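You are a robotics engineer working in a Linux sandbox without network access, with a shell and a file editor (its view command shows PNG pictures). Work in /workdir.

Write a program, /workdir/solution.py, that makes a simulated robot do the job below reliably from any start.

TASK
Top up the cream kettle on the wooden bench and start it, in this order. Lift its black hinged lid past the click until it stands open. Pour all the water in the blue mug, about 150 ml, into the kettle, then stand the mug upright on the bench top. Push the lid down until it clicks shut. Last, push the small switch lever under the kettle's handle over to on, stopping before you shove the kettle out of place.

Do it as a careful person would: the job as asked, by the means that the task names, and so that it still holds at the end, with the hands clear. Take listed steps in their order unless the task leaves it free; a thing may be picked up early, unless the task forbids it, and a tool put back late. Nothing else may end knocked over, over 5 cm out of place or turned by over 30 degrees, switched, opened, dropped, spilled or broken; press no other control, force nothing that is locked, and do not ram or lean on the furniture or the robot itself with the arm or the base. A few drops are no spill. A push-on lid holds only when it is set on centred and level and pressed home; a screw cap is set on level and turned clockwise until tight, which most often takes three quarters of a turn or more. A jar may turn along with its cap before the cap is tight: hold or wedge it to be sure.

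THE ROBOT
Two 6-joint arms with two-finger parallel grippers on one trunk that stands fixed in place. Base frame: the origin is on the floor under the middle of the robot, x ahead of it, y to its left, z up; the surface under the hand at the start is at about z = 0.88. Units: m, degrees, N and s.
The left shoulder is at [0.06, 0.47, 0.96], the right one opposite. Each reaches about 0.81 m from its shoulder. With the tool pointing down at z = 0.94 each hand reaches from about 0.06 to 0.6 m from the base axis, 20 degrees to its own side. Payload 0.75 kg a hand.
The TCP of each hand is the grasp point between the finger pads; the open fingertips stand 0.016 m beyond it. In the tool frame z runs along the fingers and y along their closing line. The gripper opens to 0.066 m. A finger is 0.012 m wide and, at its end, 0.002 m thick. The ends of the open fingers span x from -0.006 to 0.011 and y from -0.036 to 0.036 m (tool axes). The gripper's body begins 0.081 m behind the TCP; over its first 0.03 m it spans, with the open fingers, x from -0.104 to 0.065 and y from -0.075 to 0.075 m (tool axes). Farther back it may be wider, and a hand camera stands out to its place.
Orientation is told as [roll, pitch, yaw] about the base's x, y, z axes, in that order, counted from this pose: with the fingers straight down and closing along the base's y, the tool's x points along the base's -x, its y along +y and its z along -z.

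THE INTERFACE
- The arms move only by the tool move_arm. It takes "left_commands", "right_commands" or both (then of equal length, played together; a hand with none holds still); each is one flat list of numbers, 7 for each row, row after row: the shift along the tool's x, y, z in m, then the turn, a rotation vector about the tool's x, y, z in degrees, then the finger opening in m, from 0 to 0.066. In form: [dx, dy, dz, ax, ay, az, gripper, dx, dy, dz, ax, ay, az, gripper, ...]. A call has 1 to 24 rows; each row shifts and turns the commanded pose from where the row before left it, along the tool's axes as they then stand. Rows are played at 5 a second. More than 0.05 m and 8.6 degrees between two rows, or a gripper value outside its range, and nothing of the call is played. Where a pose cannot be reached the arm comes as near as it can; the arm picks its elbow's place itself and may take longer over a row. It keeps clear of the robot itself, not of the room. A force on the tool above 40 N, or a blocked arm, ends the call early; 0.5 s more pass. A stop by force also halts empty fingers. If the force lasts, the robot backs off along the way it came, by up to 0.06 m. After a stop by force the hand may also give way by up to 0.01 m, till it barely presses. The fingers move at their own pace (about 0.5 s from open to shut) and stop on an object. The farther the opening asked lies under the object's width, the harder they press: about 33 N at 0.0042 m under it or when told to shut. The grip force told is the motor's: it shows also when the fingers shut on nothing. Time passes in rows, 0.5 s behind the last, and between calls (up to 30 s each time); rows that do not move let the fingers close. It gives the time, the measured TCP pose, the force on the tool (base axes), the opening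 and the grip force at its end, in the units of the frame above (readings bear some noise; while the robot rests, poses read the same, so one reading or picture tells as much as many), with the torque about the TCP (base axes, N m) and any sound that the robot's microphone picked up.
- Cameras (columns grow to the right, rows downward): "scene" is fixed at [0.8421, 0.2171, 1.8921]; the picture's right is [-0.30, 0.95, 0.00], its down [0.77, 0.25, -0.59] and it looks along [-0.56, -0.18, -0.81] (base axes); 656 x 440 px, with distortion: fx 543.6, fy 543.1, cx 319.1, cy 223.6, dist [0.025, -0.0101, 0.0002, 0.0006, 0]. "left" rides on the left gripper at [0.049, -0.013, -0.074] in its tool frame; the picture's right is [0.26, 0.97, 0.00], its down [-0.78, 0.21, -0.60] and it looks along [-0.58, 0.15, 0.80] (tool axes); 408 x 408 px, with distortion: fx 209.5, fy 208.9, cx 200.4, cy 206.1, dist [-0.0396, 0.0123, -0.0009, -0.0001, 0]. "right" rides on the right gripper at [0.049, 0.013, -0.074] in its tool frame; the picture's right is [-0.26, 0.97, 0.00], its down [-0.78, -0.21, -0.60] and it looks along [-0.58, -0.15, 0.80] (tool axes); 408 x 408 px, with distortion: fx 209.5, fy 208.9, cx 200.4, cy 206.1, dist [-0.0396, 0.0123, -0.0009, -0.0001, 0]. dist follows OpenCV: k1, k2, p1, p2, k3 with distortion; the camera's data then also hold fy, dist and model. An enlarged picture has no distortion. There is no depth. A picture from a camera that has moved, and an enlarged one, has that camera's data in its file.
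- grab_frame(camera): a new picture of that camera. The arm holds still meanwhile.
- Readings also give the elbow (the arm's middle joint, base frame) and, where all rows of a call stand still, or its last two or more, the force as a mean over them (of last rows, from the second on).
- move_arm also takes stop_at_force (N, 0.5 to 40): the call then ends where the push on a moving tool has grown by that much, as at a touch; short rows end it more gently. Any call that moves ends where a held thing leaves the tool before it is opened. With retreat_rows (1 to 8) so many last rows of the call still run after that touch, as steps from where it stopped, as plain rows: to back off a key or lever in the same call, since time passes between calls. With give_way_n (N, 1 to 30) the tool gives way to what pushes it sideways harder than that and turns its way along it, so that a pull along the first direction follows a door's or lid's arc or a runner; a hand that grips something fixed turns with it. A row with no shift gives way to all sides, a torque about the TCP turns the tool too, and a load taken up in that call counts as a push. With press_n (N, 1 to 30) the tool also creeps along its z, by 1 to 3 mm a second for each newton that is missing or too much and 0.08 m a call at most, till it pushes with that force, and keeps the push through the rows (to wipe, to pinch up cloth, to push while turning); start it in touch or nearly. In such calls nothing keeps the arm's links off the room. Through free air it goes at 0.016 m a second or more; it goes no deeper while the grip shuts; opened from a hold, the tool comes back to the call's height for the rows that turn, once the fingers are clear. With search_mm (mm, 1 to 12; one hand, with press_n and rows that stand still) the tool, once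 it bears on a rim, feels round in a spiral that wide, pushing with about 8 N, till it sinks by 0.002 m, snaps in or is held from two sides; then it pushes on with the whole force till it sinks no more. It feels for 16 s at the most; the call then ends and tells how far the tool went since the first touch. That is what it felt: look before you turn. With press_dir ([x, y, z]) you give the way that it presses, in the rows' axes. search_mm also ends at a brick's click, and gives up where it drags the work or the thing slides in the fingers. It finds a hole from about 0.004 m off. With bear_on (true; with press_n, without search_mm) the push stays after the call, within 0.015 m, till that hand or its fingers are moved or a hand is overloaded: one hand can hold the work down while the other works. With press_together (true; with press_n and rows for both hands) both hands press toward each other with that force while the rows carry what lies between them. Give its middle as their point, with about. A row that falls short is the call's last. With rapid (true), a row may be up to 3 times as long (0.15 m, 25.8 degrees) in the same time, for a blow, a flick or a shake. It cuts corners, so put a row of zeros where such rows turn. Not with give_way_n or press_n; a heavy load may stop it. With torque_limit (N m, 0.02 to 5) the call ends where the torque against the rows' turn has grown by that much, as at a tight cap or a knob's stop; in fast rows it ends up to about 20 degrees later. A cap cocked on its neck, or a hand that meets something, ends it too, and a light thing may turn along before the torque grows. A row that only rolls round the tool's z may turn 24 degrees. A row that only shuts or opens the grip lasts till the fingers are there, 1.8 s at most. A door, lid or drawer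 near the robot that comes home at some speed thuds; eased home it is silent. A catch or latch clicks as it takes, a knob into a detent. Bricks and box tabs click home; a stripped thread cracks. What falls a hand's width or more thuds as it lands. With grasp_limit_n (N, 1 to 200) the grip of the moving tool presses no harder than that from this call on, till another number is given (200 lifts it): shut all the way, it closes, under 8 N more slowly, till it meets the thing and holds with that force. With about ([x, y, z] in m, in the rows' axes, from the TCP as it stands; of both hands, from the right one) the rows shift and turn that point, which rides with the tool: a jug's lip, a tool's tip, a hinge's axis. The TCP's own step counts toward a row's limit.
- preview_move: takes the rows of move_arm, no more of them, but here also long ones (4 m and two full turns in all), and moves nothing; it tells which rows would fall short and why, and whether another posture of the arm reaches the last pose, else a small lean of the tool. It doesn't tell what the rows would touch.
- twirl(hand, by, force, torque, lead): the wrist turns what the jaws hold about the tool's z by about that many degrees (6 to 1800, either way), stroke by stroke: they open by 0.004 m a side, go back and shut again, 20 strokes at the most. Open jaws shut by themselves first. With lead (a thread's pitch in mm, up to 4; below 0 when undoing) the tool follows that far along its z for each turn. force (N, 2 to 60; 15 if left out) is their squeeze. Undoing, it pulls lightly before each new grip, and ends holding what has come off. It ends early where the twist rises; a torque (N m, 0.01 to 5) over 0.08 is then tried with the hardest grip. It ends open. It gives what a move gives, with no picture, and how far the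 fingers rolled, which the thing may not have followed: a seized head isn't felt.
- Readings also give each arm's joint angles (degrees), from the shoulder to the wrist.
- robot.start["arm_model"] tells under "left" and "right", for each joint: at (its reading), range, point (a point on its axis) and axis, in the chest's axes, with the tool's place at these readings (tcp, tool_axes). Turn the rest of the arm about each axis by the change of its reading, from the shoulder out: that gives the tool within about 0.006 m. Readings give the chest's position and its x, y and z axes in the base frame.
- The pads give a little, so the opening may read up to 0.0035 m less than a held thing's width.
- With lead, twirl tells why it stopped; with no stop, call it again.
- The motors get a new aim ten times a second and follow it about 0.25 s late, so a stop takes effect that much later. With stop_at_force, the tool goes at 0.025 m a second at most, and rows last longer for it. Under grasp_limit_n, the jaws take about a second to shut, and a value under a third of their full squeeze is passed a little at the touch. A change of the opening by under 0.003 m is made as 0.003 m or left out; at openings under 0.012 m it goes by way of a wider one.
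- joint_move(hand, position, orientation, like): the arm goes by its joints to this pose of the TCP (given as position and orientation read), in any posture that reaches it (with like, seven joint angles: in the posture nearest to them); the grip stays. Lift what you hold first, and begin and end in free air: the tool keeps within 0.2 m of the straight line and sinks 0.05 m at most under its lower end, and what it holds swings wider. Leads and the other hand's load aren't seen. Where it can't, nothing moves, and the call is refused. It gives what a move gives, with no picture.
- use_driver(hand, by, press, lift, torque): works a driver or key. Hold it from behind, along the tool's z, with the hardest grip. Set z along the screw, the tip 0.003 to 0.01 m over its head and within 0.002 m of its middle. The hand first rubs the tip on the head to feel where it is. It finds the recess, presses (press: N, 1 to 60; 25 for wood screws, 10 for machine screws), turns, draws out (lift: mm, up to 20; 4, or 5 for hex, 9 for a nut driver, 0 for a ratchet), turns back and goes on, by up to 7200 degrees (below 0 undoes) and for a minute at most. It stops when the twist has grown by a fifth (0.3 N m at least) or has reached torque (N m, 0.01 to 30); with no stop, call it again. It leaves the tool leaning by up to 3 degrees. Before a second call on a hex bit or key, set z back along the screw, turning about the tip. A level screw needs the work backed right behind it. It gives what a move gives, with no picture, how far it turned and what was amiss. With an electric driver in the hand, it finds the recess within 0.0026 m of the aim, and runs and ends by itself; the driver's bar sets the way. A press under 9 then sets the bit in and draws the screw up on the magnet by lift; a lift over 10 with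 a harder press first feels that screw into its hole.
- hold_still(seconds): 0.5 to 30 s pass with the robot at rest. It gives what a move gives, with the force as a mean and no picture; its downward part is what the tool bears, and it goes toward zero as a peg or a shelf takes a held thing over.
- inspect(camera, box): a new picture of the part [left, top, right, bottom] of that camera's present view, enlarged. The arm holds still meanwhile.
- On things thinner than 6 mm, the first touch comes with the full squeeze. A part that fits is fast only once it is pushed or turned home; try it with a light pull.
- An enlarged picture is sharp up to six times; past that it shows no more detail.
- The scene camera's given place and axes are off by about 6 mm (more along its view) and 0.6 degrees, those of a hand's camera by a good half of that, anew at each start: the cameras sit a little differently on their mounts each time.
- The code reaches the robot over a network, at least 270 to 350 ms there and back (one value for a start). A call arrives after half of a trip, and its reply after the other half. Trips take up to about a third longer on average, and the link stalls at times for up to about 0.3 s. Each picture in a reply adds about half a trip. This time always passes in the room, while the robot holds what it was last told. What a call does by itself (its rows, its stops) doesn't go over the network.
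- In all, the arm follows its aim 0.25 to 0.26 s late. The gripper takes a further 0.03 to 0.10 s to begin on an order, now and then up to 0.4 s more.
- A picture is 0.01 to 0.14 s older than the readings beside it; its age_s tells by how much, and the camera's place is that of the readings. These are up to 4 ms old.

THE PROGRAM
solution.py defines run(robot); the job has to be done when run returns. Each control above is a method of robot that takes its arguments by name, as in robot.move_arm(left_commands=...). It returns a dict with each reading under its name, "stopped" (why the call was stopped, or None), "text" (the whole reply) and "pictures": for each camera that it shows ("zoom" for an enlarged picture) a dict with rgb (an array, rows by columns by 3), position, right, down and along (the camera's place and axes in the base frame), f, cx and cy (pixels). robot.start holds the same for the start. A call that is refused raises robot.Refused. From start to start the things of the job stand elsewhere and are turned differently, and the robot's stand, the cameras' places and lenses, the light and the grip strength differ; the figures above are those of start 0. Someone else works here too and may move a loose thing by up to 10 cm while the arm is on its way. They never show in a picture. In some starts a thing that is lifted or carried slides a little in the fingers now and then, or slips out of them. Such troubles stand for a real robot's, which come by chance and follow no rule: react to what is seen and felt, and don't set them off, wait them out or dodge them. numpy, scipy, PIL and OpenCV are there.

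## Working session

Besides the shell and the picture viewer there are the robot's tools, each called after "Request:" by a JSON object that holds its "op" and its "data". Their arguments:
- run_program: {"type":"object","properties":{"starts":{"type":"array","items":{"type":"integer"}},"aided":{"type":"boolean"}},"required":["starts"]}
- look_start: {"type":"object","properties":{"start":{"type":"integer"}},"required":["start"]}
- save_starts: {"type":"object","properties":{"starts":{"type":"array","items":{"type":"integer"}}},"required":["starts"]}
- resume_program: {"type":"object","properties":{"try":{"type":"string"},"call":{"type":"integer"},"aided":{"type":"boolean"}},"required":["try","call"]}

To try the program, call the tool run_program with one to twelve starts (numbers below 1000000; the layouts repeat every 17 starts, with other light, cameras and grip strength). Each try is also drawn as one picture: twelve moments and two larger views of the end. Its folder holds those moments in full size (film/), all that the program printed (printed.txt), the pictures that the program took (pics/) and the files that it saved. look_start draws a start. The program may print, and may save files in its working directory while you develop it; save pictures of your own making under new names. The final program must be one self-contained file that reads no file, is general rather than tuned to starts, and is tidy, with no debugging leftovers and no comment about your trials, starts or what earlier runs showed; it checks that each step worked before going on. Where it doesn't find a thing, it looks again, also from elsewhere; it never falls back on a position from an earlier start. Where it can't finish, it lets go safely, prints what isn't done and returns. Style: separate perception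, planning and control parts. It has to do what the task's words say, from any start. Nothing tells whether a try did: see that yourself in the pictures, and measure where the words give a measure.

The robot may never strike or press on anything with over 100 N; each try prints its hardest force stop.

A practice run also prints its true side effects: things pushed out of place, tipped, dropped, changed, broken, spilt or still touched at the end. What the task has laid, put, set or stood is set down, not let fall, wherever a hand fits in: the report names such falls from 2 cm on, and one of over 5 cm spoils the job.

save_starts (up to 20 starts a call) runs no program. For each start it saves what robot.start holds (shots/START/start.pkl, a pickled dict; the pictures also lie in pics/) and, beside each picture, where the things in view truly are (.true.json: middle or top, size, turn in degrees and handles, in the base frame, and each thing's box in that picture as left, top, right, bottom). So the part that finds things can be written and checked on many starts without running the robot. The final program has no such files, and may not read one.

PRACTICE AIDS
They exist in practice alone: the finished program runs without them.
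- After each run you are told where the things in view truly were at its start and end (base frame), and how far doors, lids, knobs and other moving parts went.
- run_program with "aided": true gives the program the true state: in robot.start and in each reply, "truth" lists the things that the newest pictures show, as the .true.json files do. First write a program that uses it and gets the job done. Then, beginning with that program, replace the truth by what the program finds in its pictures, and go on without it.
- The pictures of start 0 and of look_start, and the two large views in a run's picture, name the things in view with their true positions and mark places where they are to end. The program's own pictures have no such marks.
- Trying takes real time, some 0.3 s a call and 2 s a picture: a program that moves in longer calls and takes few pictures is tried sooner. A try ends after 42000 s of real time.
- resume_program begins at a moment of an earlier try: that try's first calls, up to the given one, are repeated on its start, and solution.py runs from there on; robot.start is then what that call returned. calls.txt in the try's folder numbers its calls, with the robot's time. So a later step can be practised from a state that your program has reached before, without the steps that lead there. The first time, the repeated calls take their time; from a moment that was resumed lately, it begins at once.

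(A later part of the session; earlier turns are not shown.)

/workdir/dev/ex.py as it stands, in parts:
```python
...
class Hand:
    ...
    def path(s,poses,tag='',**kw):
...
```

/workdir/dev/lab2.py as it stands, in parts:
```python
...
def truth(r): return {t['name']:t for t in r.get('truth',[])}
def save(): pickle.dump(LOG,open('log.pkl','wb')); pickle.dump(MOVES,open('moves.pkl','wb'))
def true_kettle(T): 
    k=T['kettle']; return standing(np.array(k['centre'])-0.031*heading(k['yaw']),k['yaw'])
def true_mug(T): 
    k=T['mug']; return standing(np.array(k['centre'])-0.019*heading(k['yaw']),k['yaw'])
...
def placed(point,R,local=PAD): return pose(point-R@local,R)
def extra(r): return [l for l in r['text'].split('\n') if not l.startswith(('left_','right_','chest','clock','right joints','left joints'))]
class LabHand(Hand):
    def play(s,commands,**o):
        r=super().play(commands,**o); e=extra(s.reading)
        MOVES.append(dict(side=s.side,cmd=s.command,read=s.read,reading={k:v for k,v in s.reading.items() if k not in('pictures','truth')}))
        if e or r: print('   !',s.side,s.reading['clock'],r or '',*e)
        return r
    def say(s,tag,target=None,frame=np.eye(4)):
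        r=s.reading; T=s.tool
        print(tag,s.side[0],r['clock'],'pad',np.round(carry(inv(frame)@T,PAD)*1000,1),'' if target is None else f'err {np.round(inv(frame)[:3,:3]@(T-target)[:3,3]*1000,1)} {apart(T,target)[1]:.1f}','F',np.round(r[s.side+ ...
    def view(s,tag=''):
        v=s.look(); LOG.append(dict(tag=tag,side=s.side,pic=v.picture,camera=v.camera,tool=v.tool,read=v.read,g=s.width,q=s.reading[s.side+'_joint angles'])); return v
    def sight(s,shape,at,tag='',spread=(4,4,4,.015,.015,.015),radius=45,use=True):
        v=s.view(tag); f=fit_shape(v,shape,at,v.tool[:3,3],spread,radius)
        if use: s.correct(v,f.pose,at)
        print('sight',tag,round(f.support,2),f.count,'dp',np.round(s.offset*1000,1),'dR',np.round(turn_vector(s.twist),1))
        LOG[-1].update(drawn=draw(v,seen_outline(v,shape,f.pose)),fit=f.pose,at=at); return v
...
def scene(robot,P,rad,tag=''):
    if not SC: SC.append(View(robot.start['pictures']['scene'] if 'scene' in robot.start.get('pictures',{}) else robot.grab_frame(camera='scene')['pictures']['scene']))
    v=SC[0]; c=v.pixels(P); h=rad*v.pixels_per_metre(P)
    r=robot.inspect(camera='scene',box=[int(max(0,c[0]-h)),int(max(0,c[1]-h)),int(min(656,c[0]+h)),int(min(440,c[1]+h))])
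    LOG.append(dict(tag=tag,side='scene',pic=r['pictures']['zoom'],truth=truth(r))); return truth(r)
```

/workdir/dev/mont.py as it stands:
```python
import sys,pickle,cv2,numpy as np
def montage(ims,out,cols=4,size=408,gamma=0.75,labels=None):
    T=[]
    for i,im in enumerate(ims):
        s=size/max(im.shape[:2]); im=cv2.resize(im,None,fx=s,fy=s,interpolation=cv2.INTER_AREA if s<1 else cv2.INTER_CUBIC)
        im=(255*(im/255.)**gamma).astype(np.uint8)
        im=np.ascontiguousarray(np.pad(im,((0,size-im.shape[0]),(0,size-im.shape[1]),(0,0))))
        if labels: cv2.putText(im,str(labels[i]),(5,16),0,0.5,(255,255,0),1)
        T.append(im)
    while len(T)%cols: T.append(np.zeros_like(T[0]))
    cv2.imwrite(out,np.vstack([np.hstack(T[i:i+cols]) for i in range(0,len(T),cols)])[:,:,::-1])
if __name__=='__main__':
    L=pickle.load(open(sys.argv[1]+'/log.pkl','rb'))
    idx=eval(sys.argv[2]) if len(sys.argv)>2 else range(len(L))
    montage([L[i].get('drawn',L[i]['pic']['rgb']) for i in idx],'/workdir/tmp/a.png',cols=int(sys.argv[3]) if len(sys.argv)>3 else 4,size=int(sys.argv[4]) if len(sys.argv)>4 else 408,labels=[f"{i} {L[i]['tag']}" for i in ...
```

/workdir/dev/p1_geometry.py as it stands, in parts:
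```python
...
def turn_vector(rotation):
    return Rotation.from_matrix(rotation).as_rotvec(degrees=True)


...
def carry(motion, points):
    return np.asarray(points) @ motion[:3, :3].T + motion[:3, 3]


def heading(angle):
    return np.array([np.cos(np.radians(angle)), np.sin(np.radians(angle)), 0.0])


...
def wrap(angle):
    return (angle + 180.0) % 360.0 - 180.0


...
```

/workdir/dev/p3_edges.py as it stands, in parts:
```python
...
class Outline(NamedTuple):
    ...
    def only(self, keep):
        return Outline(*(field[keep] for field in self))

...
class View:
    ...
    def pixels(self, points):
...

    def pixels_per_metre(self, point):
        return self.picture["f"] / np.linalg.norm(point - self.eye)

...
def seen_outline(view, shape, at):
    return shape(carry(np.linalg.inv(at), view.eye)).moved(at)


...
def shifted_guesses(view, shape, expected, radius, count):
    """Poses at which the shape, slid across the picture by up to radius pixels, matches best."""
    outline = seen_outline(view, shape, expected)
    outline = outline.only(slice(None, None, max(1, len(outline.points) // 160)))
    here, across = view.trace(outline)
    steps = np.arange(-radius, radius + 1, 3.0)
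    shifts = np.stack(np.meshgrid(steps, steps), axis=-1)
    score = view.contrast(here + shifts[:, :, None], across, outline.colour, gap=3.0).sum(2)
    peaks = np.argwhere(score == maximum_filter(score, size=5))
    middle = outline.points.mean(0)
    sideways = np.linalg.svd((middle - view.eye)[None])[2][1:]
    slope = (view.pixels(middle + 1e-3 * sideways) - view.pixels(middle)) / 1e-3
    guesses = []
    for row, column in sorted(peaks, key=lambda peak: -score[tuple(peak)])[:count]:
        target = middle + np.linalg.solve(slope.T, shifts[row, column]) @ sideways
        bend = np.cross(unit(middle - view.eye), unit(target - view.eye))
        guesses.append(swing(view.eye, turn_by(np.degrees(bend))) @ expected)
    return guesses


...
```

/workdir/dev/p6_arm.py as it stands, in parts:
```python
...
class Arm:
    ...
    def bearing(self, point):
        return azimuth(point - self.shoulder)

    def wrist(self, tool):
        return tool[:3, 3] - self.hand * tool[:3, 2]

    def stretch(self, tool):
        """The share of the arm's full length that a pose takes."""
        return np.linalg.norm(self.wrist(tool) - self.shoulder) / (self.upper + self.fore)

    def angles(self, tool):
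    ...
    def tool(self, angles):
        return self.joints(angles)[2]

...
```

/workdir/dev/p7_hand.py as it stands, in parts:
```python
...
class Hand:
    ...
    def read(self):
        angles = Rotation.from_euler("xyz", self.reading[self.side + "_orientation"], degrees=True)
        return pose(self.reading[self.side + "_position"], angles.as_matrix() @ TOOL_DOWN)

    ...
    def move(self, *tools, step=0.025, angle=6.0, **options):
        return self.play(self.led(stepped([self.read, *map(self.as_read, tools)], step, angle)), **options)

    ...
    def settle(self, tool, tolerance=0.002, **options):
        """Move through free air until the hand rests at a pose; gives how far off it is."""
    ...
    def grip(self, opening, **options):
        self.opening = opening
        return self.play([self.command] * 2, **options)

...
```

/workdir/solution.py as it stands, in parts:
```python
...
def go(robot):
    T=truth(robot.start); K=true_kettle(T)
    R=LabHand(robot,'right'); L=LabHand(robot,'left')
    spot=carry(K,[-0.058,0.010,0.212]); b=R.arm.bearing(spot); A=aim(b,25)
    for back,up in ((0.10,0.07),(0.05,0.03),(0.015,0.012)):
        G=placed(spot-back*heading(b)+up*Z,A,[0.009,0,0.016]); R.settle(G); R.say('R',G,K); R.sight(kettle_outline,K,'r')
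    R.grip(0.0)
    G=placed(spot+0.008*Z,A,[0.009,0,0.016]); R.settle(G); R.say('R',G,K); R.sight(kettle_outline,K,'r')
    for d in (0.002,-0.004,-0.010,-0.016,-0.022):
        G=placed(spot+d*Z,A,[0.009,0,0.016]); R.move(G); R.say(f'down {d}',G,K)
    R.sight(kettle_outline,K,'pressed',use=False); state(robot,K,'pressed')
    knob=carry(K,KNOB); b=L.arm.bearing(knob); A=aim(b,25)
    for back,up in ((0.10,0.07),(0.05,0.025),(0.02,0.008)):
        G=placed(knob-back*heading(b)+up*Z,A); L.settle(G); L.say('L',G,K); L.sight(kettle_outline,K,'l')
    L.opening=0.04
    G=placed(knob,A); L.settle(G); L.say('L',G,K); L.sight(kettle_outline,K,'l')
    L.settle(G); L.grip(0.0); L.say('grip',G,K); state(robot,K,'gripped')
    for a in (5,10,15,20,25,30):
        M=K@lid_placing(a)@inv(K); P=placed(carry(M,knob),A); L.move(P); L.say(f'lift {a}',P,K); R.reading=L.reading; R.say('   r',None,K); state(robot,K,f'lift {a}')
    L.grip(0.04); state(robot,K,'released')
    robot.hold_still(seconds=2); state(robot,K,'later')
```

Request:
{"op": "run_program", "data": {"starts": [0], "aided": true}}

```text
start 0: the program crashed; ended at 37 s after 32 calls; force stops 0; side effects: kettle is still touched; picture: runs/008_start0/film.png
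truly, at the start (base frame, m): kettle lid middle [0.449, -0.105, 1.095], turned to -0.0 degrees (shut 0.0, open 82.0); mug middle [0.369, -0.327, 0.927], turned -95.0 degrees; kettle middle [0.45, -0.077, 0.994], turned 90.0 degrees; merchandise bench top [0.615, -0.4, 0.88], turned -90.0 degrees; kettle switch middle [0.547, -0.053, 0.918], turned to -0.0 degrees (shut 0.0, open 14.0); heat press heat knob middle [0.4, 0.427, 0.932], turned to 0.0 degrees (shut 0.0, open 270.0); badge press ram middle [0.565, -0.35, 1.027], slid to -0.0 (shut 0.0, open 0.078); heat press lid middle [0.579, 0.65, 1.217], turned to 55.0 degrees (shut -1.0, open 55.0); badge press lever middle [0.621, -0.35, 1.255], turned to -0.0 degrees (shut 0.0, open 60.0); badge blank middle [0.35, -0.688, 0.882], turned -90.0 degrees; badge blank middle [0.44, -0.688, 0.882], turned -90.0 degrees
truly, at the end (base frame, m): kettle lid middle [0.451, -0.102, 1.095], turned to -0.0 degrees (shut 0.0, open 82.0); mug middle [0.369, -0.327, 0.927], turned -95.0 degrees; kettle middle [0.451, -0.074, 0.994], turned 91.0 degrees; merchandise bench top [0.615, -0.4, 0.88], turned -90.0 degrees; kettle switch middle [0.547, -0.048, 0.918], turned to 0.0 degrees (shut 0.0, open 14.0); kettle base middle [0.45, -0.108, 0.891], turned 90.0 degrees; badge press ram middle [0.565, -0.35, 1.027], slid to -0.0 (shut 0.0, open 0.078); badge press lever middle [0.621, -0.35, 1.255], turned to -0.0 degrees (shut 0.0, open 60.0)
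truly, parts that move: kettle lid turns from 0 (shut) to 82 (open) degrees: -0 at the start, -0 to -0 on the way, -0 at the end; kettle switch turns from 0 (shut) to 14 (open) degrees: -0 at the start, -0 to -0 on the way, 0 at the end; heat press heat knob turns from 0 (shut) to 270 (open) degrees: 0 at the start, 0 to 0 on the way, 0 at the end; badge press ram slides from 0 (shut) to 78 (open) mm: -0 at the start, -0 to -0 on the way, -0 at the end; heat press lid turns from -1 (shut) to 55 (open) degrees: 55 at the start, 55 to 55 on the way, 55 at the end; badge press lever turns from 0 (shut) to 60 (open) degrees: -0 at the start, -0 to -0 on the way, -0 at the end
.4  12.9 215.2] err [ 0.8 -1.1 -0.7] 0.1 F [-1 -2  7] q [ 41  -9 114 -13  13  11] g 0.0 23.1
down -0.01 r 16.6 pad [-62.2  12.4 210.6] err [-1.  -1.6  0.7] 0.1 F [0 1 8] q [ 41  -9 114 -12  12   9] g 0.0 22.6
down -0.016 r 17.6 pad [-62.5  11.8 202.3] err [-1.3 -2.2 -1.6] 0.5 F [ 0 -1  6] q [ 41  -8 115 -15  11  13] g 0.0 22.7
down -0.022 r 18.7 pad [-62.   12.7 196.6] err [-0.8 -1.3 -1.3] 0.4 F [ 0 -2  8] q [ 41  -8 116 -16  10  14] g 0.0 23.4
sight pressed 0.91 40 dp [ 4.3 -9.7  5.9] dR [ 3.6 -0.1 -0.7]
  truth pressed {'centre': [0.451, -0.075, 0.994], 'yaw': 91.0, 'tilt': 0, 'foot_top_z': [0.896, 1.092], 'handles': [[0.449, 0.019, 1.009]]}
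L l 27.7 pad [ 70.7  54.3 307.6] err [ 0.2 -0.7 -0.4] 0.2 F [  7 -14   1] q [56 13 70  0 33  0] g 0.0659 0.1
sight l 0.69 89 dp [ 3.9  0.4 -0.3] dR [-0.4  3.   1.1]
L l 30.8 pad [ 28.8  27.1 263.5] err [ 0.1 -0.4  0.4] 0.5 F [ 2 -2  7] q [57 22 65 -1 27 -2] g 0.0659 0.0
sight l 0.68 100 dp [ 5.1  1.6 -1. ] dR [-0.7  3.1  0.4]
L l 33.6 pad [  2.9  11.2 247.3] err [-0.8  0.2  1.3] 0.2 F [  6 -13  -1] q [58 30 56 -4 29  1] g 0.0659 0.0
sight l 0.76 91 dp [ 5.5  1.3 -1.3] dR [-1.5  3.2  0.2]
L l 36.7 pad [-12.7   1.3 237.3] err [ 0.2  1.3 -0.7] 0.5 F [ 18 -26   8] q [58 35 48 -5 32  1] g 0.04 0.0
Traceback (most recent call last):
  File "solution.py", line 4, in run
    try: go(robot)
         ~~^^^^^^^
  File "solution.py", line 23, in go
    G=placed(knob,A); L.settle(G); L.say('L',G,K); L.sight(kettle_outline,K,'l')
                                                   ~~~~~~~^^^^^^^^^^^^^^^^^^^^^^
  File "/workdir/dev/lab2.py", line 27, in sight
    v=s.view(tag); f=fit_shape(v,shape,at,v.tool[:3,3],spread,radius)
                     ~~~~~~~~~^^^^^^^^^^^^^^^^^^^^^^^^^^^^^^^^^^^^^^^
  File "<string>", line 268, in fit_shape
  File "<string>", line 260, in shifted_guesses
numpy.linalg.LinAlgError: Singular matrix
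```

```bash
cd /workdir; cat runs/008_start0/printed.txt | head -24; python3 dev/mont.py runs/008_start0 "range(10)" 5 330
```

```text
R r 3.4 pad [-125.7   92.1  289.5] err [-2.  -0.1 -0.3] 0.6 F [0 0 6] q [ 38 -31 118   0  29   0] g 0.0659 0.1
sight r 0.79 123 dp [ 3.5 -6.3  6.4] dR [3.1 0.3 0.8]
R r 6.6 pad [-92.1  52.6 250.7] err [ 0.3 -0.4  0.7] 0.4 F [-7 -5 -5] q [ 42 -20 118 -15  19  14] g 0.0659 0.0
sight r 0.81 123 dp [ 3.5 -8.3  5.4] dR [ 3.3  0.7 -0.4]
R r 9.7 pad [-71.2  25.7 232.3] err [-0.6 -0.1  0.4] 0.1 F [-8 -6 -2] q [ 41 -13 115 -12  15  10] g 0.0659 0.1
sight r 0.84 71 dp [  4.5 -10.4   5.6] dR [ 3.8  0.2 -0.6]
R r 12.9 pad [-62.   15.3 229.1] err [-0.9  1.3  1.2] 0.3 F [-8 -9 -6] q [ 41 -10 112 -12  15  10] g 0.0 22.6
sight r 0.82 56 dp [ 4.3 -9.7  5.9] dR [ 3.6 -0.1 -0.7]
down 0.002 r 14.6 pad [-60.4  12.5 221.7] err [ 0.8 -1.5 -0.2] 0.1 F [1 2 8] q [ 41  -9 113 -11  14   9] g 0.0 23.5
down -0.004 r 15.6 pad [-60.4  12.9 215.2] err [ 0.8 -1.1 -0.7] 0.1 F [-1 -2  7] q [ 41  -9 114 -13  13  11] g 0.0 23.1
down -0.01 r 16.6 pad [-62.2  12.4 210.6] err [-1.  -1.6  0.7] 0.1 F [0 1 8] q [ 41  -9 114 -12  12   9] g 0.0 22.6
down -0.016 r 17.6 pad [-62.5  11.8 202.3] err [-1.3 -2.2 -1.6] 0.5 F [ 0 -1  6] q [ 41  -8 115 -15  11  13] g 0.0 22.7
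down -0.022 r 18.7 pad [-62.   12.7 196.6] err [-0.8 -1.3 -1.3] 0.4 F [ 0 -2  8] q [ 41  -8 116 -16  10  14] g 0.0 23.4
sight pressed 0.91 40 dp [ 4.3 -9.7  5.9] dR [ 3.6 -0.1 -0.7]
  truth pressed {'centre': [0.451, -0.075, 0.994], 'yaw': 91.0, 'tilt': 0, 'foot_top_z': [0.896, 1.092], 'handles': [[0.449, 0.019, 1.009]]}
L l 27.7 pad [ 70.7  54.3 307.6] err [ 0.2 -0.7 -0.4] 0.2 F [  7 -14   1] q [56 13 70  0 33  0] g 0.0659 0.1
sight l 0.69 89 dp [ 3.9  0.4 -0.3] dR [-0.4  3.   1.1]
L l 30.8 pad [ 28.8  27.1 263.5] err [ 0.1 -0.4  0.4] 0.5 F [ 2 -2  7] q [57 22 65 -1 27 -2] g 0.0659 0.0
sight l 0.68 100 dp [ 5.1  1.6 -1. ] dR [-0.7  3.1  0.4]
L l 33.6 pad [  2.9  11.2 247.3] err [-0.8  0.2  1.3] 0.2 F [  6 -13  -1] q [58 30 56 -4 29  1] g 0.0659 0.0
sight l 0.76 91 dp [ 5.5  1.3 -1.3] dR [-1.5  3.2  0.2]
L l 36.7 pad [-12.7   1.3 237.3] err [ 0.2  1.3 -0.7] 0.5 F [ 18 -26   8] q [58 35 48 -5 32  1] g 0.04 0.0
Traceback (most recent call last):
```

View /workdir/tmp/a.png

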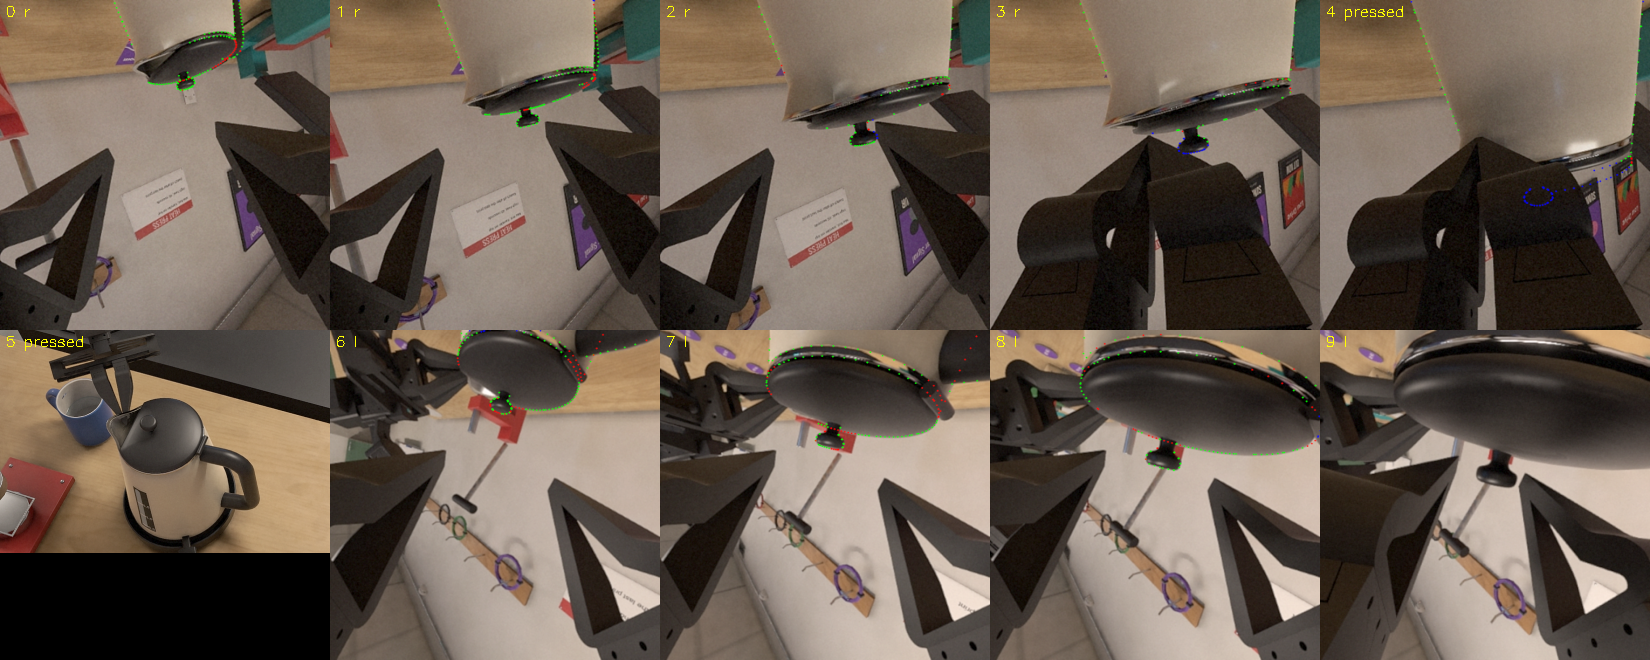

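```bash
cd /workdir; python3 - <<'E'
s=open('dev/p3_edges.py').read()
s=s.replace("""    outline = seen_outline(view, shape, expected)
    outline = outline.only(slice(None, None, max(1, len(outline.points) // 160)))
""","""    outline = seen_outline(view, shape, expected)
    outline = outline.only(view.shows(outline.points, margin=-radius))
    if len(outline.points) < 10:
        return []
    outline = outline.only(slice(None, None, max(1, len(outline.points) // 160)))
""")
s=s.replace("""    def pixels_per_metre(self, point):""","""    def shows(self, points, margin=0):
        column, row = np.moveaxis(self.pixels(points), -1, 0)
        return (((np.asarray(points) - self.eye) @ self.camera[:3, 2] > 0.02) & (column > margin) & (row > margin)
                & (column < self.width - margin) & (row < self.height - margin))

    def pixels_per_metre(self, point):""")
open('dev/p3_edges.py','w').write(s)
s=open('solution.py').read()
s=s.replace("spot=carry(K,[-0.058,0.010,0.212]); b=R.arm.bearing(spot); A=aim(b,25)","spot=carry(K,[-0.048,-0.003,0.212]); b=R.arm.bearing(spot)-6; A=aim(b,25)")
s=s.replace("for d in (0.002,-0.004,-0.010,-0.016,-0.022):","for d in (0.004,0.0,-0.004,-0.010,-0.016,-0.022):")
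s=s.replace("""G=placed(knob,A); L.settle(G); L.say('L',G,K); L.sight(kettle_outline,K,'l')
    L.settle(G);""","""G=placed(knob,A); L.settle(G); L.say('L',G,K); L.sight(kettle_outline,K,'l',use=False)
   """)
open('solution.py','w').write(s)
E
```

```text
(no output)
```

Request:
{"op": "run_program", "data": {"starts": [0], "aided": true}}

```text
start 0: the program ran to its end; ended at 50 s after 47 calls; force stops 3, the hardest at 40 N; side effects: none; picture: runs/009_start0/film.png
truly, at the start (base frame, m): kettle lid middle [0.449, -0.105, 1.095], turned to -0.0 degrees (shut 0.0, open 82.0); mug middle [0.369, -0.327, 0.927], turned -95.0 degrees; kettle middle [0.45, -0.077, 0.994], turned 90.0 degrees; merchandise bench top [0.615, -0.4, 0.88], turned -90.0 degrees; kettle switch middle [0.547, -0.053, 0.918], turned to -0.0 degrees (shut 0.0, open 14.0); heat press heat knob middle [0.4, 0.427, 0.932], turned to 0.0 degrees (shut 0.0, open 270.0); badge press ram middle [0.565, -0.35, 1.027], slid to -0.0 (shut 0.0, open 0.078); heat press lid middle [0.579, 0.65, 1.217], turned to 55.0 degrees (shut -1.0, open 55.0); badge press lever middle [0.621, -0.35, 1.255], turned to -0.0 degrees (shut 0.0, open 60.0); badge blank middle [0.35, -0.688, 0.882], turned -90.0 degrees; badge blank middle [0.44, -0.688, 0.882], turned -90.0 degrees
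truly, at the end (base frame, m): kettle lid middle [0.447, -0.101, 1.095], turned to -0.0 degrees (shut 0.0, open 82.0); mug middle [0.369, -0.327, 0.927], turned -95.0 degrees; kettle middle [0.447, -0.073, 0.994], turned 90.0 degrees; merchandise bench top [0.615, -0.4, 0.88], turned -90.0 degrees; kettle switch middle [0.544, -0.049, 0.918], turned to 0.0 degrees (shut 0.0, open 14.0); kettle base middle [0.45, -0.108, 0.891], turned 90.0 degrees; badge press ram middle [0.565, -0.35, 1.027], slid to -0.0 (shut 0.0, open 0.078); badge press lever middle [0.621, -0.35, 1.255], turned to -0.0 degrees (shut 0.0, open 60.0)
truly, parts that move: kettle lid turns from 0 (shut) to 82 (open) degrees: -0 at the start, -0 to 0.1 on the way, -0 at the end; kettle switch turns from 0 (shut) to 14 (open) degrees: -0 at the start, -0 to -0 on the way, 0 at the end; heat press heat knob turns from 0 (shut) to 270 (open) degrees: 0 at the start, 0 to 0 on the way, 0 at the end; badge press ram slides from 0 (shut) to 78 (open) mm: -0 at the start, -0 to -0 on the way, -0 at the end; heat press lid turns from -1 (shut) to 55 (open) degrees: 55 at the start, 55 to 55 on the way, 55 at the end; badge press lever turns from 0 (shut) to 60 (open) degrees: -0 at the start, -0 to -0 on the way, -0 at the end
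0.019, 1.009]]}
   ! left 40.8 stopped in row 1 (left hand): the force on the tool passed its limit at 40 N (the readings are from after the stop); the commanded pose is now the measured one stops so far: 1, the hardest at 40 N stopped in row 1 (left hand): the force on the tool passed its limit at 40 N (the readings are from after the stop); the commanded pose is now the measured one
lift 20 l 40.8 pad [ -9.1   0.8 239.5] err [ -8.6   0.6 -22.6] 1.6 F [ 0  0 -1] q [57 35 46 -2 34 -1] g 0.0224 32.6
   r r 40.8 pad [-45.2   3.5 216.4]  F [-1 -1 -1] q [ 45  -6 112 -54  15  56] g 0.0 23.3
  truth lift 20 {'centre': [0.447, -0.073, 0.994], 'yaw': 90.0, 'tilt': 0, 'foot_top_z': [0.896, 1.092], 'handles': [[0.446, 0.02, 1.009]]}
   ! left 43.0 stopped in row 3 (left hand): the force on the tool passed its limit at 40 N (the readings are from after the stop); the commanded pose is now the measured one stops so far: 2, the hardest at 40 N stopped in row 3 (left hand): the force on the tool passed its limit at 40 N (the readings are from after the stop); the commanded pose is now the measured one
lift 25 l 43.0 pad [ -8.5   1.3 239.3] err [-12.3   1.  -28. ] 2.1 F [  7 -10   5] q [57 35 46  0 35 -2] g 0.0224 32.6
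   r r 43.0 pad [-45.1   3.6 216.8]  F [2 1 1] q [ 45  -6 112 -55  15  56] g 0.0 22.9
  truth lift 25 {'centre': [0.447, -0.073, 0.994], 'yaw': 90.0, 'tilt': 0, 'foot_top_z': [0.896, 1.092], 'handles': [[0.447, 0.021, 1.009]]}
   ! left 44.8 stopped in row 3 (left hand): the force on the tool passed its limit at 40 N (the readings are from after the stop); the commanded pose is now the measured one stops so far: 3, the hardest at 40 N stopped in row 3 (left hand): the force on the tool passed its limit at 40 N (the readings are from after the stop); the commanded pose is now the measured one
lift 30 l 44.8 pad [ -6.4   2.8 240.1] err [-15.    2.5 -32.1] 2.1 F [ 1 -2  1] q [57 35 47  0 34 -3] g 0.0224 32.7
   r r 44.8 pad [-43.2   4.9 217.9]  F [0 1 0] q [ 46  -6 112 -55  15  56] g 0.0 22.9
  truth lift 30 {'centre': [0.447, -0.072, 0.994], 'yaw': 90.0, 'tilt': 1, 'foot_top_z': [0.895, 1.094], 'handles': [[0.447, 0.022, 1.009]]}
   ! left 46.6  stops so far: 3, the hardest at 40 N
  truth released {'centre': [0.447, -0.073, 0.994], 'yaw': 90.0, 'tilt': 0, 'foot_top_z': [0.896, 1.092], 'handles': [[0.448, 0.021, 1.009]]}
  truth later {'centre': [0.447, -0.073, 0.994], 'yaw': 90.0, 'tilt': 0, 'foot_top_z': [0.896, 1.092], 'handles': [[0.448, 0.021, 1.009]]}
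```

```bash
cd /workdir; cat runs/009_start0/printed.txt | cut -c1-170 | sed -n '5,38p'; python3 dev/mont.py runs/009_start0 "[2,3,4,5,9,10,12,13]" 4 408
```

```text
R r 10.2 pad [-58.7  15.2 231.5] err [ 0.2  1.3 -0.4] 0.2 F [-10  -9  -3] q [ 46  -9 112 -44  19  45] g 0.0659 0.0
sight r 0.84 60 dp [  3.3 -10.5   2.3] dR [3.5 1.1 0.3]
R r 13.3 pad [-50.2   1.  226.9] err [ 0.5 -0.3 -1.1] 0.3 F [-10 -11  -3] q [ 45  -6 109 -45  19  46] g 0.0 23.0
sight r 0.81 40 dp [ 5.6 -8.1  2.4] dR [3.5 0.2 0.1]
down 0.004 r 15.0 pad [-49.   -0.  223.7] err [ 1.7 -1.3 -0.2] 0.4 F [10 12  2] q [ 45  -6 109 -41  19  42] g 0.0 22.8
down 0.0 r 15.9 pad [-50.3   0.3 221.4] err [ 0.4 -1.   1.5] 0.4 F [10 11  4] q [ 45  -6 110 -43  18  44] g 0.0 22.6
down -0.004 r 16.9 pad [-49.5   1.2 216.2] err [ 1.2 -0.1  0.3] 0.2 F [0 2 6] q [ 45  -6 110 -44  18  46] g 0.0 23.1
down -0.01 r 18.0 pad [-48.6   0.9 216.1] err [ 2.  -0.3  6.1] 0.9 F [0 3 7] q [ 45  -6 111 -47  17  48] g 0.0 22.9
down -0.016 r 19.1 pad [-48.4   0.5 216.3] err [ 2.2 -0.6 12.2] 1.6 F [ 0  4 14] q [ 45  -6 111 -51  16  52] g 0.0 22.4
down -0.022 r 20.1 pad [-48.4   0.5 216.4] err [ 2.2 -0.6 18.3] 2.4 F [ 3  7 17] q [ 45  -6 112 -54  15  55] g 0.0 23.3
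sight pressed 0.86 18 dp [ 5.6 -8.1  2.4] dR [3.5 0.2 0.1]
  truth pressed {'centre': [0.45, -0.077, 0.994], 'yaw': 90.0, 'tilt': 0, 'foot_top_z': [0.896, 1.092], 'handles': [[0.45, 0.017, 1.009]]}
L l 26.1 pad [ 71.5  55.2 306.7] err [ 0.9  0.2 -1.2] 0.9 F [-10  15  -8] q [57 13 69 -1 34  1] g 0.0659 0.1
sight l 0.73 99 dp [4.4 3.7 0.8] dR [-0.8  3.4  1.6]
L l 28.2 pad [ 29.5  26.  262.2] err [ 0.8 -1.5 -0.8] 0.2 F [-11  17  -6] q [57 23 64 -1 26 -3] g 0.0659 0.0
sight l 0.73 109 dp [ 5.8  4.1 -0.8] dR [-0.9  3.1  0.8]
L l 31.1 pad [  3.5  11.7 245.5] err [-0.2  0.7 -0.5] 0.4 F [-1  4  2] q [58 30 55 -3 29  0] g 0.0659 0.1
sight l 0.71 94 dp [ 6.2  3.8 -1. ] dR [-1.   3.1  0.8]
L l 32.8 pad [-13.1   0.6 239.2] err [-0.1  0.6  1.2] 0.4 F [-14  22  -9] q [58 35 47 -3 31  0] g 0.04 0.0
sight l 0.61 56 dp [ 6.2  3.8 -1. ] dR [-1.   3.1  0.8]
grip l 34.8 pad [-12.9  -2.2 239.2] err [ 0.1 -2.2  1.2] 0.4 F [-2  4  4] q [58 36 47 -3 32  0] g 0.0224 33.1
  truth gripped {'centre': [0.45, -0.076, 0.994], 'yaw': 90.0, 'tilt': 0, 'foot_top_z': [0.896, 1.092], 'handles': [[0.449, 0.017, 1.009]]}
lift 5 l 36.3 pad [-11.8  -0.7 239.8] err [-1.2 -0.8 -4.6] 0.8 F [ -7   9 -16] q [58 36 46 -3 33  0] g 0.0224 33.3
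   r r 36.3 pad [-47.5   1.7 216.7]  F [ 0  2 13] q [ 45  -6 112 -54  15  56] g 0.0 22.9
  truth lift 5 {'centre': [0.449, -0.076, 0.994], 'yaw': 90.0, 'tilt': 0, 'foot_top_z': [0.896, 1.092], 'handles': [[0.448, 0.018, 1.009]]}
lift 10 l 37.7 pad [-11.7  -0.5 239.7] err [ -3.9  -0.6 -10.9] 0.9 F [ 11 -19  -6] q [58 36 46 -3 33  0] g 0.0224 33.2
   r r 37.7 pad [-47.3   1.8 216.7]  F [ 1  3 12] q [ 45  -6 112 -54  15  56] g 0.0 22.9
  truth lift 10 {'centre': [0.449, -0.075, 0.994], 'yaw': 90.0, 'tilt': 0, 'foot_top_z': [0.896, 1.092], 'handles': [[0.448, 0.018, 1.009]]}
lift 15 l 39.1 pad [-10.5   0.3 239.4] err [ -6.1   0.1 -17.1] 1.4 F [  6 -12 -10] q [58 36 46 -2 34  0] g 0.0224 32.9
   r r 39.1 pad [-46.2   2.5 216.5]  F [-2  4 12] q [ 45  -6 112 -54  15  56] g 0.0 23.3
  truth lift 15 {'centre': [0.448, -0.074, 0.994], 'yaw': 90.0, 'tilt': 0, 'foot_top_z': [0.896, 1.092], 'handles': [[0.447, 0.019, 1.009]]}
   ! left 40.8 stopped in row 1 (left hand): the force on the tool passed its limit at 40 N (the readings are from after the stop); the commanded pose is now the measured
lift 20 l 40.8 pad [ -9.1   0.8 239.5] err [ -8.6   0.6 -22.6] 1.6 F [ 0  0 -1] q [57 35 46 -2 34 -1] g 0.0224 32.6
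   r r 40.8 pad [-45.2   3.5 216.4]  F [-1 -1 -1] q [ 45  -6 112 -54  15  56] g 0.0 23.3
```

View /workdir/tmp/a.png

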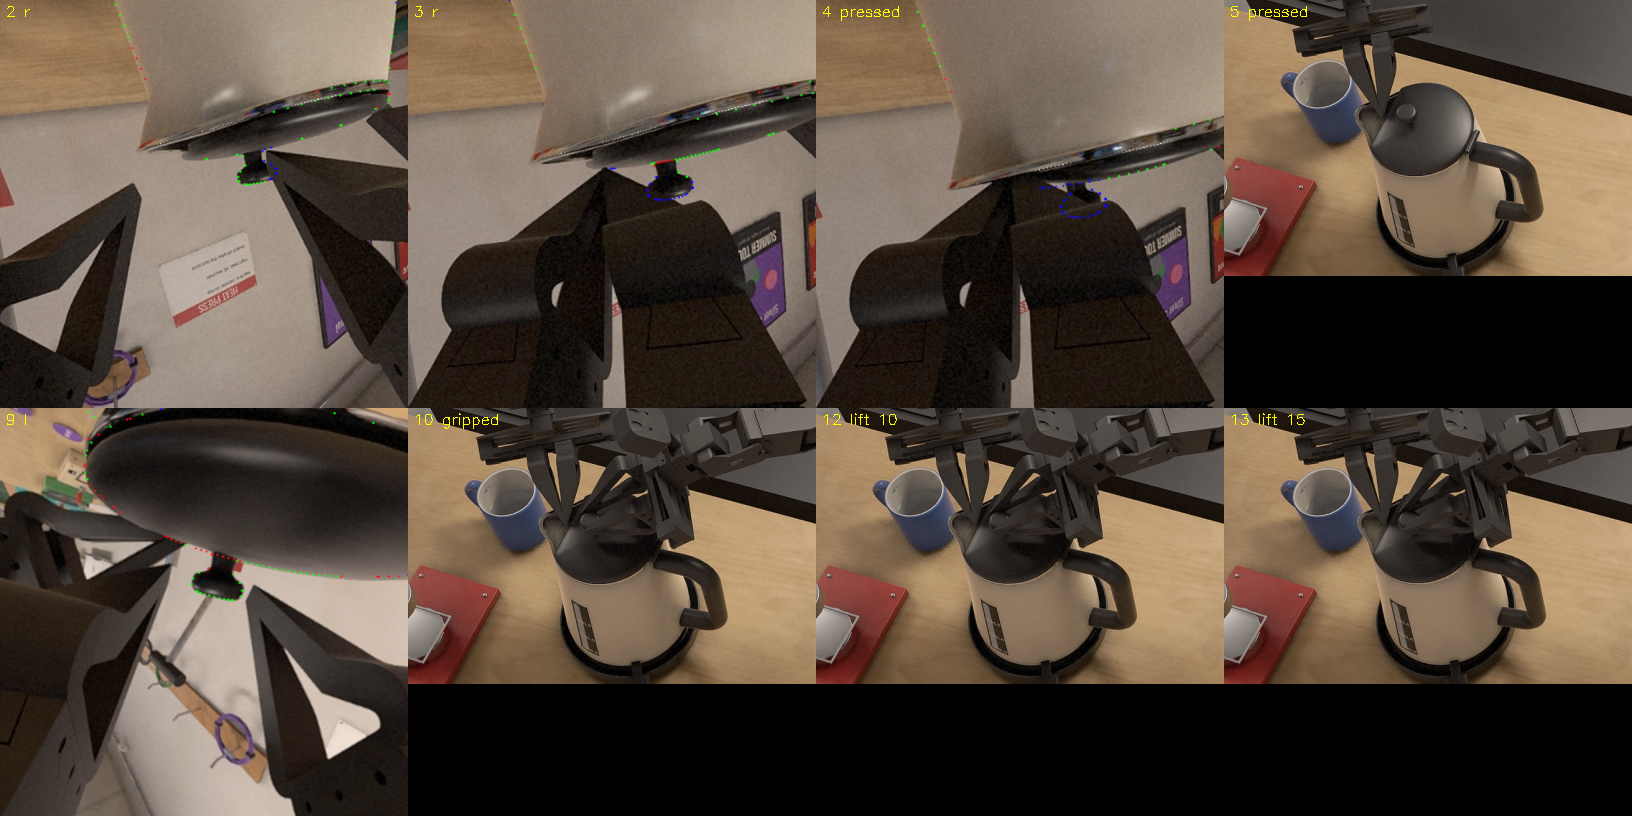

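```bash
cd /workdir; python3 - <<'E'
s=open('dev/lab2.py').read()
s=s.replace("if not l.startswith(('left_','right_','chest','clock','right joints','left joints'))]","if not l.startswith(('left_','right_','chest','clock','right joints','left joints','stop'))]")
s=s.replace("r or '',*e)","(r or '')[:75],*e)")
open('dev/lab2.py','w').write(s)
E
cat > solution.py <<'E'
import sys; sys.path.insert(0,'/workdir/dev')
from lab2 import *
def run(robot):
    try: go(robot)
    finally: save()
def state(robot,K,tag):
    T=scene(robot,carry(K,[0,0,0.2]),0.10,tag); k=T['kettle']; print('  truth',tag,k['centre'],k['yaw'],k['tilt'],T['kettle lid']['now'])
def go(robot):
    T=truth(robot.start); K=true_kettle(T)
    R=LabHand(robot,'right'); TIP=[0.0045,0,0.016]
    spot=carry(K,[-0.05,0,0.212]); A=aim(10,68)
    for up in (0.08,0.045):
        G=placed(spot+up*Z-0.02*heading(10),A,TIP); R.settle(G); R.sight(kettle_outline,K,'r')
    R.grip(0.0)
    for x,y in ((-0.034,0.0),(-0.044,0),(-0.049,0),(-0.054,0),(-0.058,0),(-0.063,0),(-0.070,0),(-0.077,0)):
        G=placed(carry(K,[x,y,0.230]),A,TIP); R.settle(G)
        out=[]
        for z in (0.212,0.202,0.194):
            R.move(placed(carry(K,[x,y,z]),A,TIP),step=0.004); out.append(np.round(carry(inv(K)@R.tool,TIP)*1000,1))
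            if out[-1][2]>z*1000+8: break
        print(x,*out)
        if x in(-0.049,-0.070): state(robot,K,str(x))
        R.move(G)
E
```

```text
(no output)
```

Request:
{"op": "run_program", "data": {"starts": [0], "aided": true}}

```text
start 0: the program ran to its end; ended at 67 s after 50 calls; force stops 0; side effects: none; picture: runs/010_start0/film.png
truly, at the start (base frame, m): kettle lid middle [0.449, -0.105, 1.095], turned to -0.0 degrees (shut 0.0, open 82.0); mug middle [0.369, -0.327, 0.927], turned -95.0 degrees; kettle middle [0.45, -0.077, 0.994], turned 90.0 degrees; merchandise bench top [0.615, -0.4, 0.88], turned -90.0 degrees; kettle switch middle [0.547, -0.053, 0.918], turned to -0.0 degrees (shut 0.0, open 14.0); heat press heat knob middle [0.4, 0.427, 0.932], turned to 0.0 degrees (shut 0.0, open 270.0); badge press ram middle [0.565, -0.35, 1.027], slid to -0.0 (shut 0.0, open 0.078); heat press lid middle [0.579, 0.65, 1.217], turned to 55.0 degrees (shut -1.0, open 55.0); badge press lever middle [0.621, -0.35, 1.255], turned to -0.0 degrees (shut 0.0, open 60.0); badge blank middle [0.35, -0.688, 0.882], turned -90.0 degrees; badge blank middle [0.44, -0.688, 0.882], turned -90.0 degrees
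truly, at the end (base frame, m): kettle lid middle [0.449, -0.105, 1.095], turned to -0.0 degrees (shut 0.0, open 82.0); mug middle [0.369, -0.327, 0.927], turned -95.0 degrees; kettle middle [0.45, -0.077, 0.994], turned 90.0 degrees; merchandise bench top [0.615, -0.4, 0.88], turned -90.0 degrees; kettle switch middle [0.547, -0.054, 0.918], turned to 0.0 degrees (shut 0.0, open 14.0); badge press ram middle [0.565, -0.35, 1.027], slid to -0.0 (shut 0.0, open 0.078); kettle base middle [0.45, -0.108, 0.891], turned 90.0 degrees; heat press heat knob middle [0.4, 0.427, 0.932], turned to 0.0 degrees (shut 0.0, open 270.0); badge press lever middle [0.621, -0.35, 1.255], turned to -0.0 degrees (shut 0.0, open 60.0); heat press lid middle [0.579, 0.65, 1.217], turned to 55.0 degrees (shut -1.0, open 55.0)
truly, parts that move: kettle lid turns from 0 (shut) to 82 (open) degrees: -0 at the start, -0 to -0 on the way, -0 at the end; kettle switch turns from 0 (shut) to 14 (open) degrees: -0 at the start, -0 to -0 on the way, 0 at the end; heat press heat knob turns from 0 (shut) to 270 (open) degrees: 0 at the start, 0 to 0 on the way, 0 at the end; badge press ram slides from 0 (shut) to 78 (open) mm: -0 at the start, -0 to -0 on the way, -0 at the end; heat press lid turns from -1 (shut) to 55 (open) degrees: 55 at the start, 55 to 55 on the way, 55 at the end; badge press lever turns from 0 (shut) to 60 (open) degrees: -0 at the start, -0 to -0 on the way, -0 at the end
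sight r 0.67 158 dp [ 0.1 -0.9  0.6] dR [3.5 2.  3.7]
sight r 0.69 128 dp [-1.2 -0.8 -0.8] dR [3.7 1.7 3.8]
-0.034 [-35.6   0.5 219.2] [-36.2   0.2 218.9]
-0.044 [-44.   -0.  214.6] [-44.7   0.6 209.4] [-46.2   0.6 206.4]
-0.049 [-46.8   0.1 213.7] [-47.7   0.4 204. ] [-48.1   0.2 204.4]
  truth -0.049 [0.45, -0.077, 0.994] 90.0 0 -0.0
-0.054 [-52.9   2.2 211.7] [-52.7   1.9 211.5]
-0.058 [-58.7  -0.9 212.9] [-59.4  -0.4 209.7] [-61.1   0.4 205. ]
-0.063 [-64.7  -0.9 211.5] [-63.1  -0.2 203.3] [-63.9  -0.4 197.9]
-0.07 [-70.3   1.2 212.7] [-69.4   1.5 201.4] [-70.7   0.1 194.5]
  truth -0.07 [0.45, -0.077, 0.994] 90.0 0 -0.0
-0.077 [-76.3   0.6 213. ] [-76.1   0.1 203. ] [-77.1  -0.9 195.1]
```

```bash
cd /workdir/dev; cat > fric4.py <<'E'
from lab2 import *
np.set_printoptions(precision=2)
def jac(a,q):
    T0=a.tool(q)
    return np.array([np.r_[(a.tool(q+0.01*e)-T0)[:3,3]/np.radians(0.01),turn_vector(a.tool(q+0.01*e)[:3,:3]@T0[:3,:3].T)/0.01] for e in np.eye(6)]).T
if __name__=='__main__':
  for run in ['007_start7','007_start13']:
    M=pickle.load(open(f'/workdir/runs/{run}/moves.pkl','rb'))
    st=pickle.load(open(f'/workdir/shots/{run.split("start")[1]}/start.pkl','rb'))
    for side in ('right','left'):
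        a=Arm(st,side); A=[];B=[];y=[]
        for m in M:
            if m['side']!=side: continue
            qc=a.angles(m['poses'][-1]); qr=a.angles(m['read']); J=jac(a,qr); e=wrap(qr-qc)
            r=np.hypot(*(a.wrist(m['read'])-a.shoulder)[:2])
            for lst,G in ((A,inv(J.T)[:3]),(B,np.linalg.pinv(J[:3].T))):
                lst.append(np.c_[G*e,G,G[:,1]*(r-.35)])
            y.append(m['F'])
        y=np.concatenate(y)
        for X_ in (A,B):
            X_=np.concatenate(X_); c=np.linalg.lstsq(X_,y,rcond=None)[0]; print(run,side,c[:6],c[6:],np.std(y-X_@c).round(2),np.std(y).round(2))
E
python3 fric4.py
python3 - <<'E'
import sys; sys.path.insert(0,'/workdir/dev')
from lab2 import *
for s in range(17):
    st=pickle.load(open(f'/workdir/shots/{s}/start.pkl','rb')); T={t['name']:t for t in json.load(open(f'/workdir/shots/{s}/pics/000_scene.true.json'))['things']}
    K=true_kettle(T); M=true_mug(T); kn=carry(K,KNOB); o=[]
    for side in('left','right'):
        a=Arm(st,side)
        o+= [round(a.stretch(placed(kn,aim(a.bearing(kn),d))),3) for d in (15,25,35)]
    print(s,K[:2,3].round(3),M[:2,3].round(3),T['mug']['yaw'],o,T.get('badge press ram',{}).get('centre'))
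E
```

```text
007_start7 right [ 1.47  2.46  3.08 -0.37 -0.57  0.14] [ 0.37 -1.64 -0.97 -1.03 -0.05 -0.96 -7.93] 2.5 7.25
007_start7 right [ 1.66e+00  2.63e+00  7.89e+00  2.18e+00  2.08e+00 -3.20e+11] [ 7.45e-01 -1.18e+00 -3.40e+00 -1.91e+00  1.22e+00 -2.44e+11 -9.16e+00] 3.36 7.25
007_start7 left [ 0.5   1.8   3.25  0.1  -1.57 -0.47] [-0.28 -1.18 -0.73  0.41 -0.33  0.52 -8.05] 2.88 6.98
007_start7 left [ 3.40e+00  2.35e+00  7.56e+00  4.76e+00  2.47e+00 -3.14e+11] [-6.22e-01 -1.39e+00 -1.37e+00  4.44e-01 -4.09e-01 -1.88e+11 -7.83e+00] 3.52 6.98
007_start13 right [ 0.7   2.32  2.56  0.94 -0.86 -1.09] [-0.05 -1.39 -0.46  0.45 -0.04  0.01 -8.73] 3.75 7.89
007_start13 right [-2.53e-01  2.50e+00  6.78e+00  1.11e+00  2.63e+00 -7.01e+11] [ 8.70e-02 -2.91e-01 -3.58e+00  3.88e-01  2.93e+00 -3.96e+11 -9.43e+00] 4.21 7.89
007_start13 left [ 0.75  1.8   1.69 -0.7  -0.88 -0.03] [-0.22 -1.59 -0.61  0.97 -0.56  0.65 -9.48] 3.56 6.2
007_start13 left [ 2.67e+00  2.29e+00  5.66e+00  4.32e+00  2.91e+00 -3.28e+10] [-1.26e+00 -1.67e+00 -8.89e-01  2.05e+00 -3.85e-01 -9.87e+10 -1.04e+01] 3.64 6.2
0 [ 0.45  -0.108] [ 0.371 -0.308] -95.0 [np.float64(0.912), np.float64(0.954), np.float64(1.005), np.float64(0.642), np.float64(0.692), np.float64(0.748)] [0.565, -0.35, 1.027]
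1 [ 0.4   -0.098] [ 0.348 -0.339] -22.0 [np.float64(0.858), np.float64(0.902), np.float64(0.954), np.float64(0.603), np.float64(0.654), np.float64(0.71)] [0.515, -0.35, 1.027]
2 [ 0.45  -0.049] [ 0.473 -0.255] -104.0 [np.float64(0.838), np.float64(0.882), np.float64(0.934), np.float64(0.699), np.float64(0.747), np.float64(0.801)] [0.565, -0.4, 1.027]
3 [ 0.45  -0.059] [ 0.316 -0.225] -158.0 [np.float64(0.851), np.float64(0.895), np.float64(0.946), np.float64(0.689), np.float64(0.737), np.float64(0.792)] [0.565, -0.35, 1.027]
4 [ 0.45  -0.076] [ 0.382 -0.318] 86.0 [np.float64(0.872), np.float64(0.915), np.float64(0.966), np.float64(0.673), np.float64(0.721), np.float64(0.776)] [0.565, -0.3, 1.027]
5 [ 0.4   -0.098] [ 0.444 -0.276] 11.0 [np.float64(0.859), np.float64(0.902), np.float64(0.954), np.float64(0.603), np.float64(0.654), np.float64(0.711)] [0.515, -0.45, 1.027]
6 [ 0.4   -0.082] [ 0.42  -0.245] -15.0 [np.float64(0.838), np.float64(0.882), np.float64(0.934), np.float64(0.619), np.float64(0.669), np.float64(0.725)] [0.515, -0.4, 1.027]
7 [ 0.45  -0.074] [ 0.323 -0.361] 73.0 [np.float64(0.869), np.float64(0.913), np.float64(0.964), np.float64(0.674), np.float64(0.723), np.float64(0.778)] [0.565, -0.3, 1.027]
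8 [0.392 0.   ] [ 0.408 -0.256] 80.0 [np.float64(0.731), np.float64(0.778), np.float64(0.831), np.float64(0.7), np.float64(0.748), np.float64(0.802)] [0.565, -0.4, 1.027]
9 [0.404 0.   ] [ 0.503 -0.228] -68.0 [np.float64(0.74), np.float64(0.787), np.float64(0.841), np.float64(0.71), np.float64(0.758), np.float64(0.812)] [0.565, -0.4, 1.027]
10 [ 0.45  -0.022] [ 0.395 -0.331] 154.0 [np.float64(0.806), np.float64(0.851), np.float64(0.903), np.float64(0.728), np.float64(0.775), np.float64(0.829)] [0.565, -0.35, 1.027]
11 [ 0.505 -0.05 ] [ 0.362 -0.256] -89.0 [np.float64(0.891), np.float64(0.934), np.float64(0.985), np.float64(0.755), np.float64(0.801), np.float64(0.855)] [0.515, -0.45, 1.027]
12 [ 0.5   -0.005] [ 0.412 -0.177] -127.0 [np.float64(0.834), np.float64(0.879), np.float64(0.93), np.float64(0.795), np.float64(0.84), np.float64(0.893)] [0.615, -0.45, 1.027]
13 [0.45  0.021] [ 0.363 -0.284] 29.0 [np.float64(0.757), np.float64(0.803), np.float64(0.856), np.float64(0.775), np.float64(0.821), np.float64(0.874)] [0.565, -0.2, 1.027]
14 [0.502 0.   ] [ 0.581 -0.175] -95.0 [np.float64(0.831), np.float64(0.875), np.float64(0.927), np.float64(0.803), np.float64(0.848), np.float64(0.9)] [0.565, -0.4, 1.027]
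15 [ 0.45  -0.098] [ 0.368 -0.289] 100.0 [np.float64(0.899), np.float64(0.941), np.float64(0.992), np.float64(0.651), np.float64(0.701), np.float64(0.756)] [0.565, -0.35, 1.027]
16 [ 0.45  -0.031] [ 0.544 -0.258] 83.0 [np.float64(0.817), np.float64(0.862), np.float64(0.914), np.float64(0.719), np.float64(0.766), np.float64(0.82)] [0.565, -0.4, 1.027]
```

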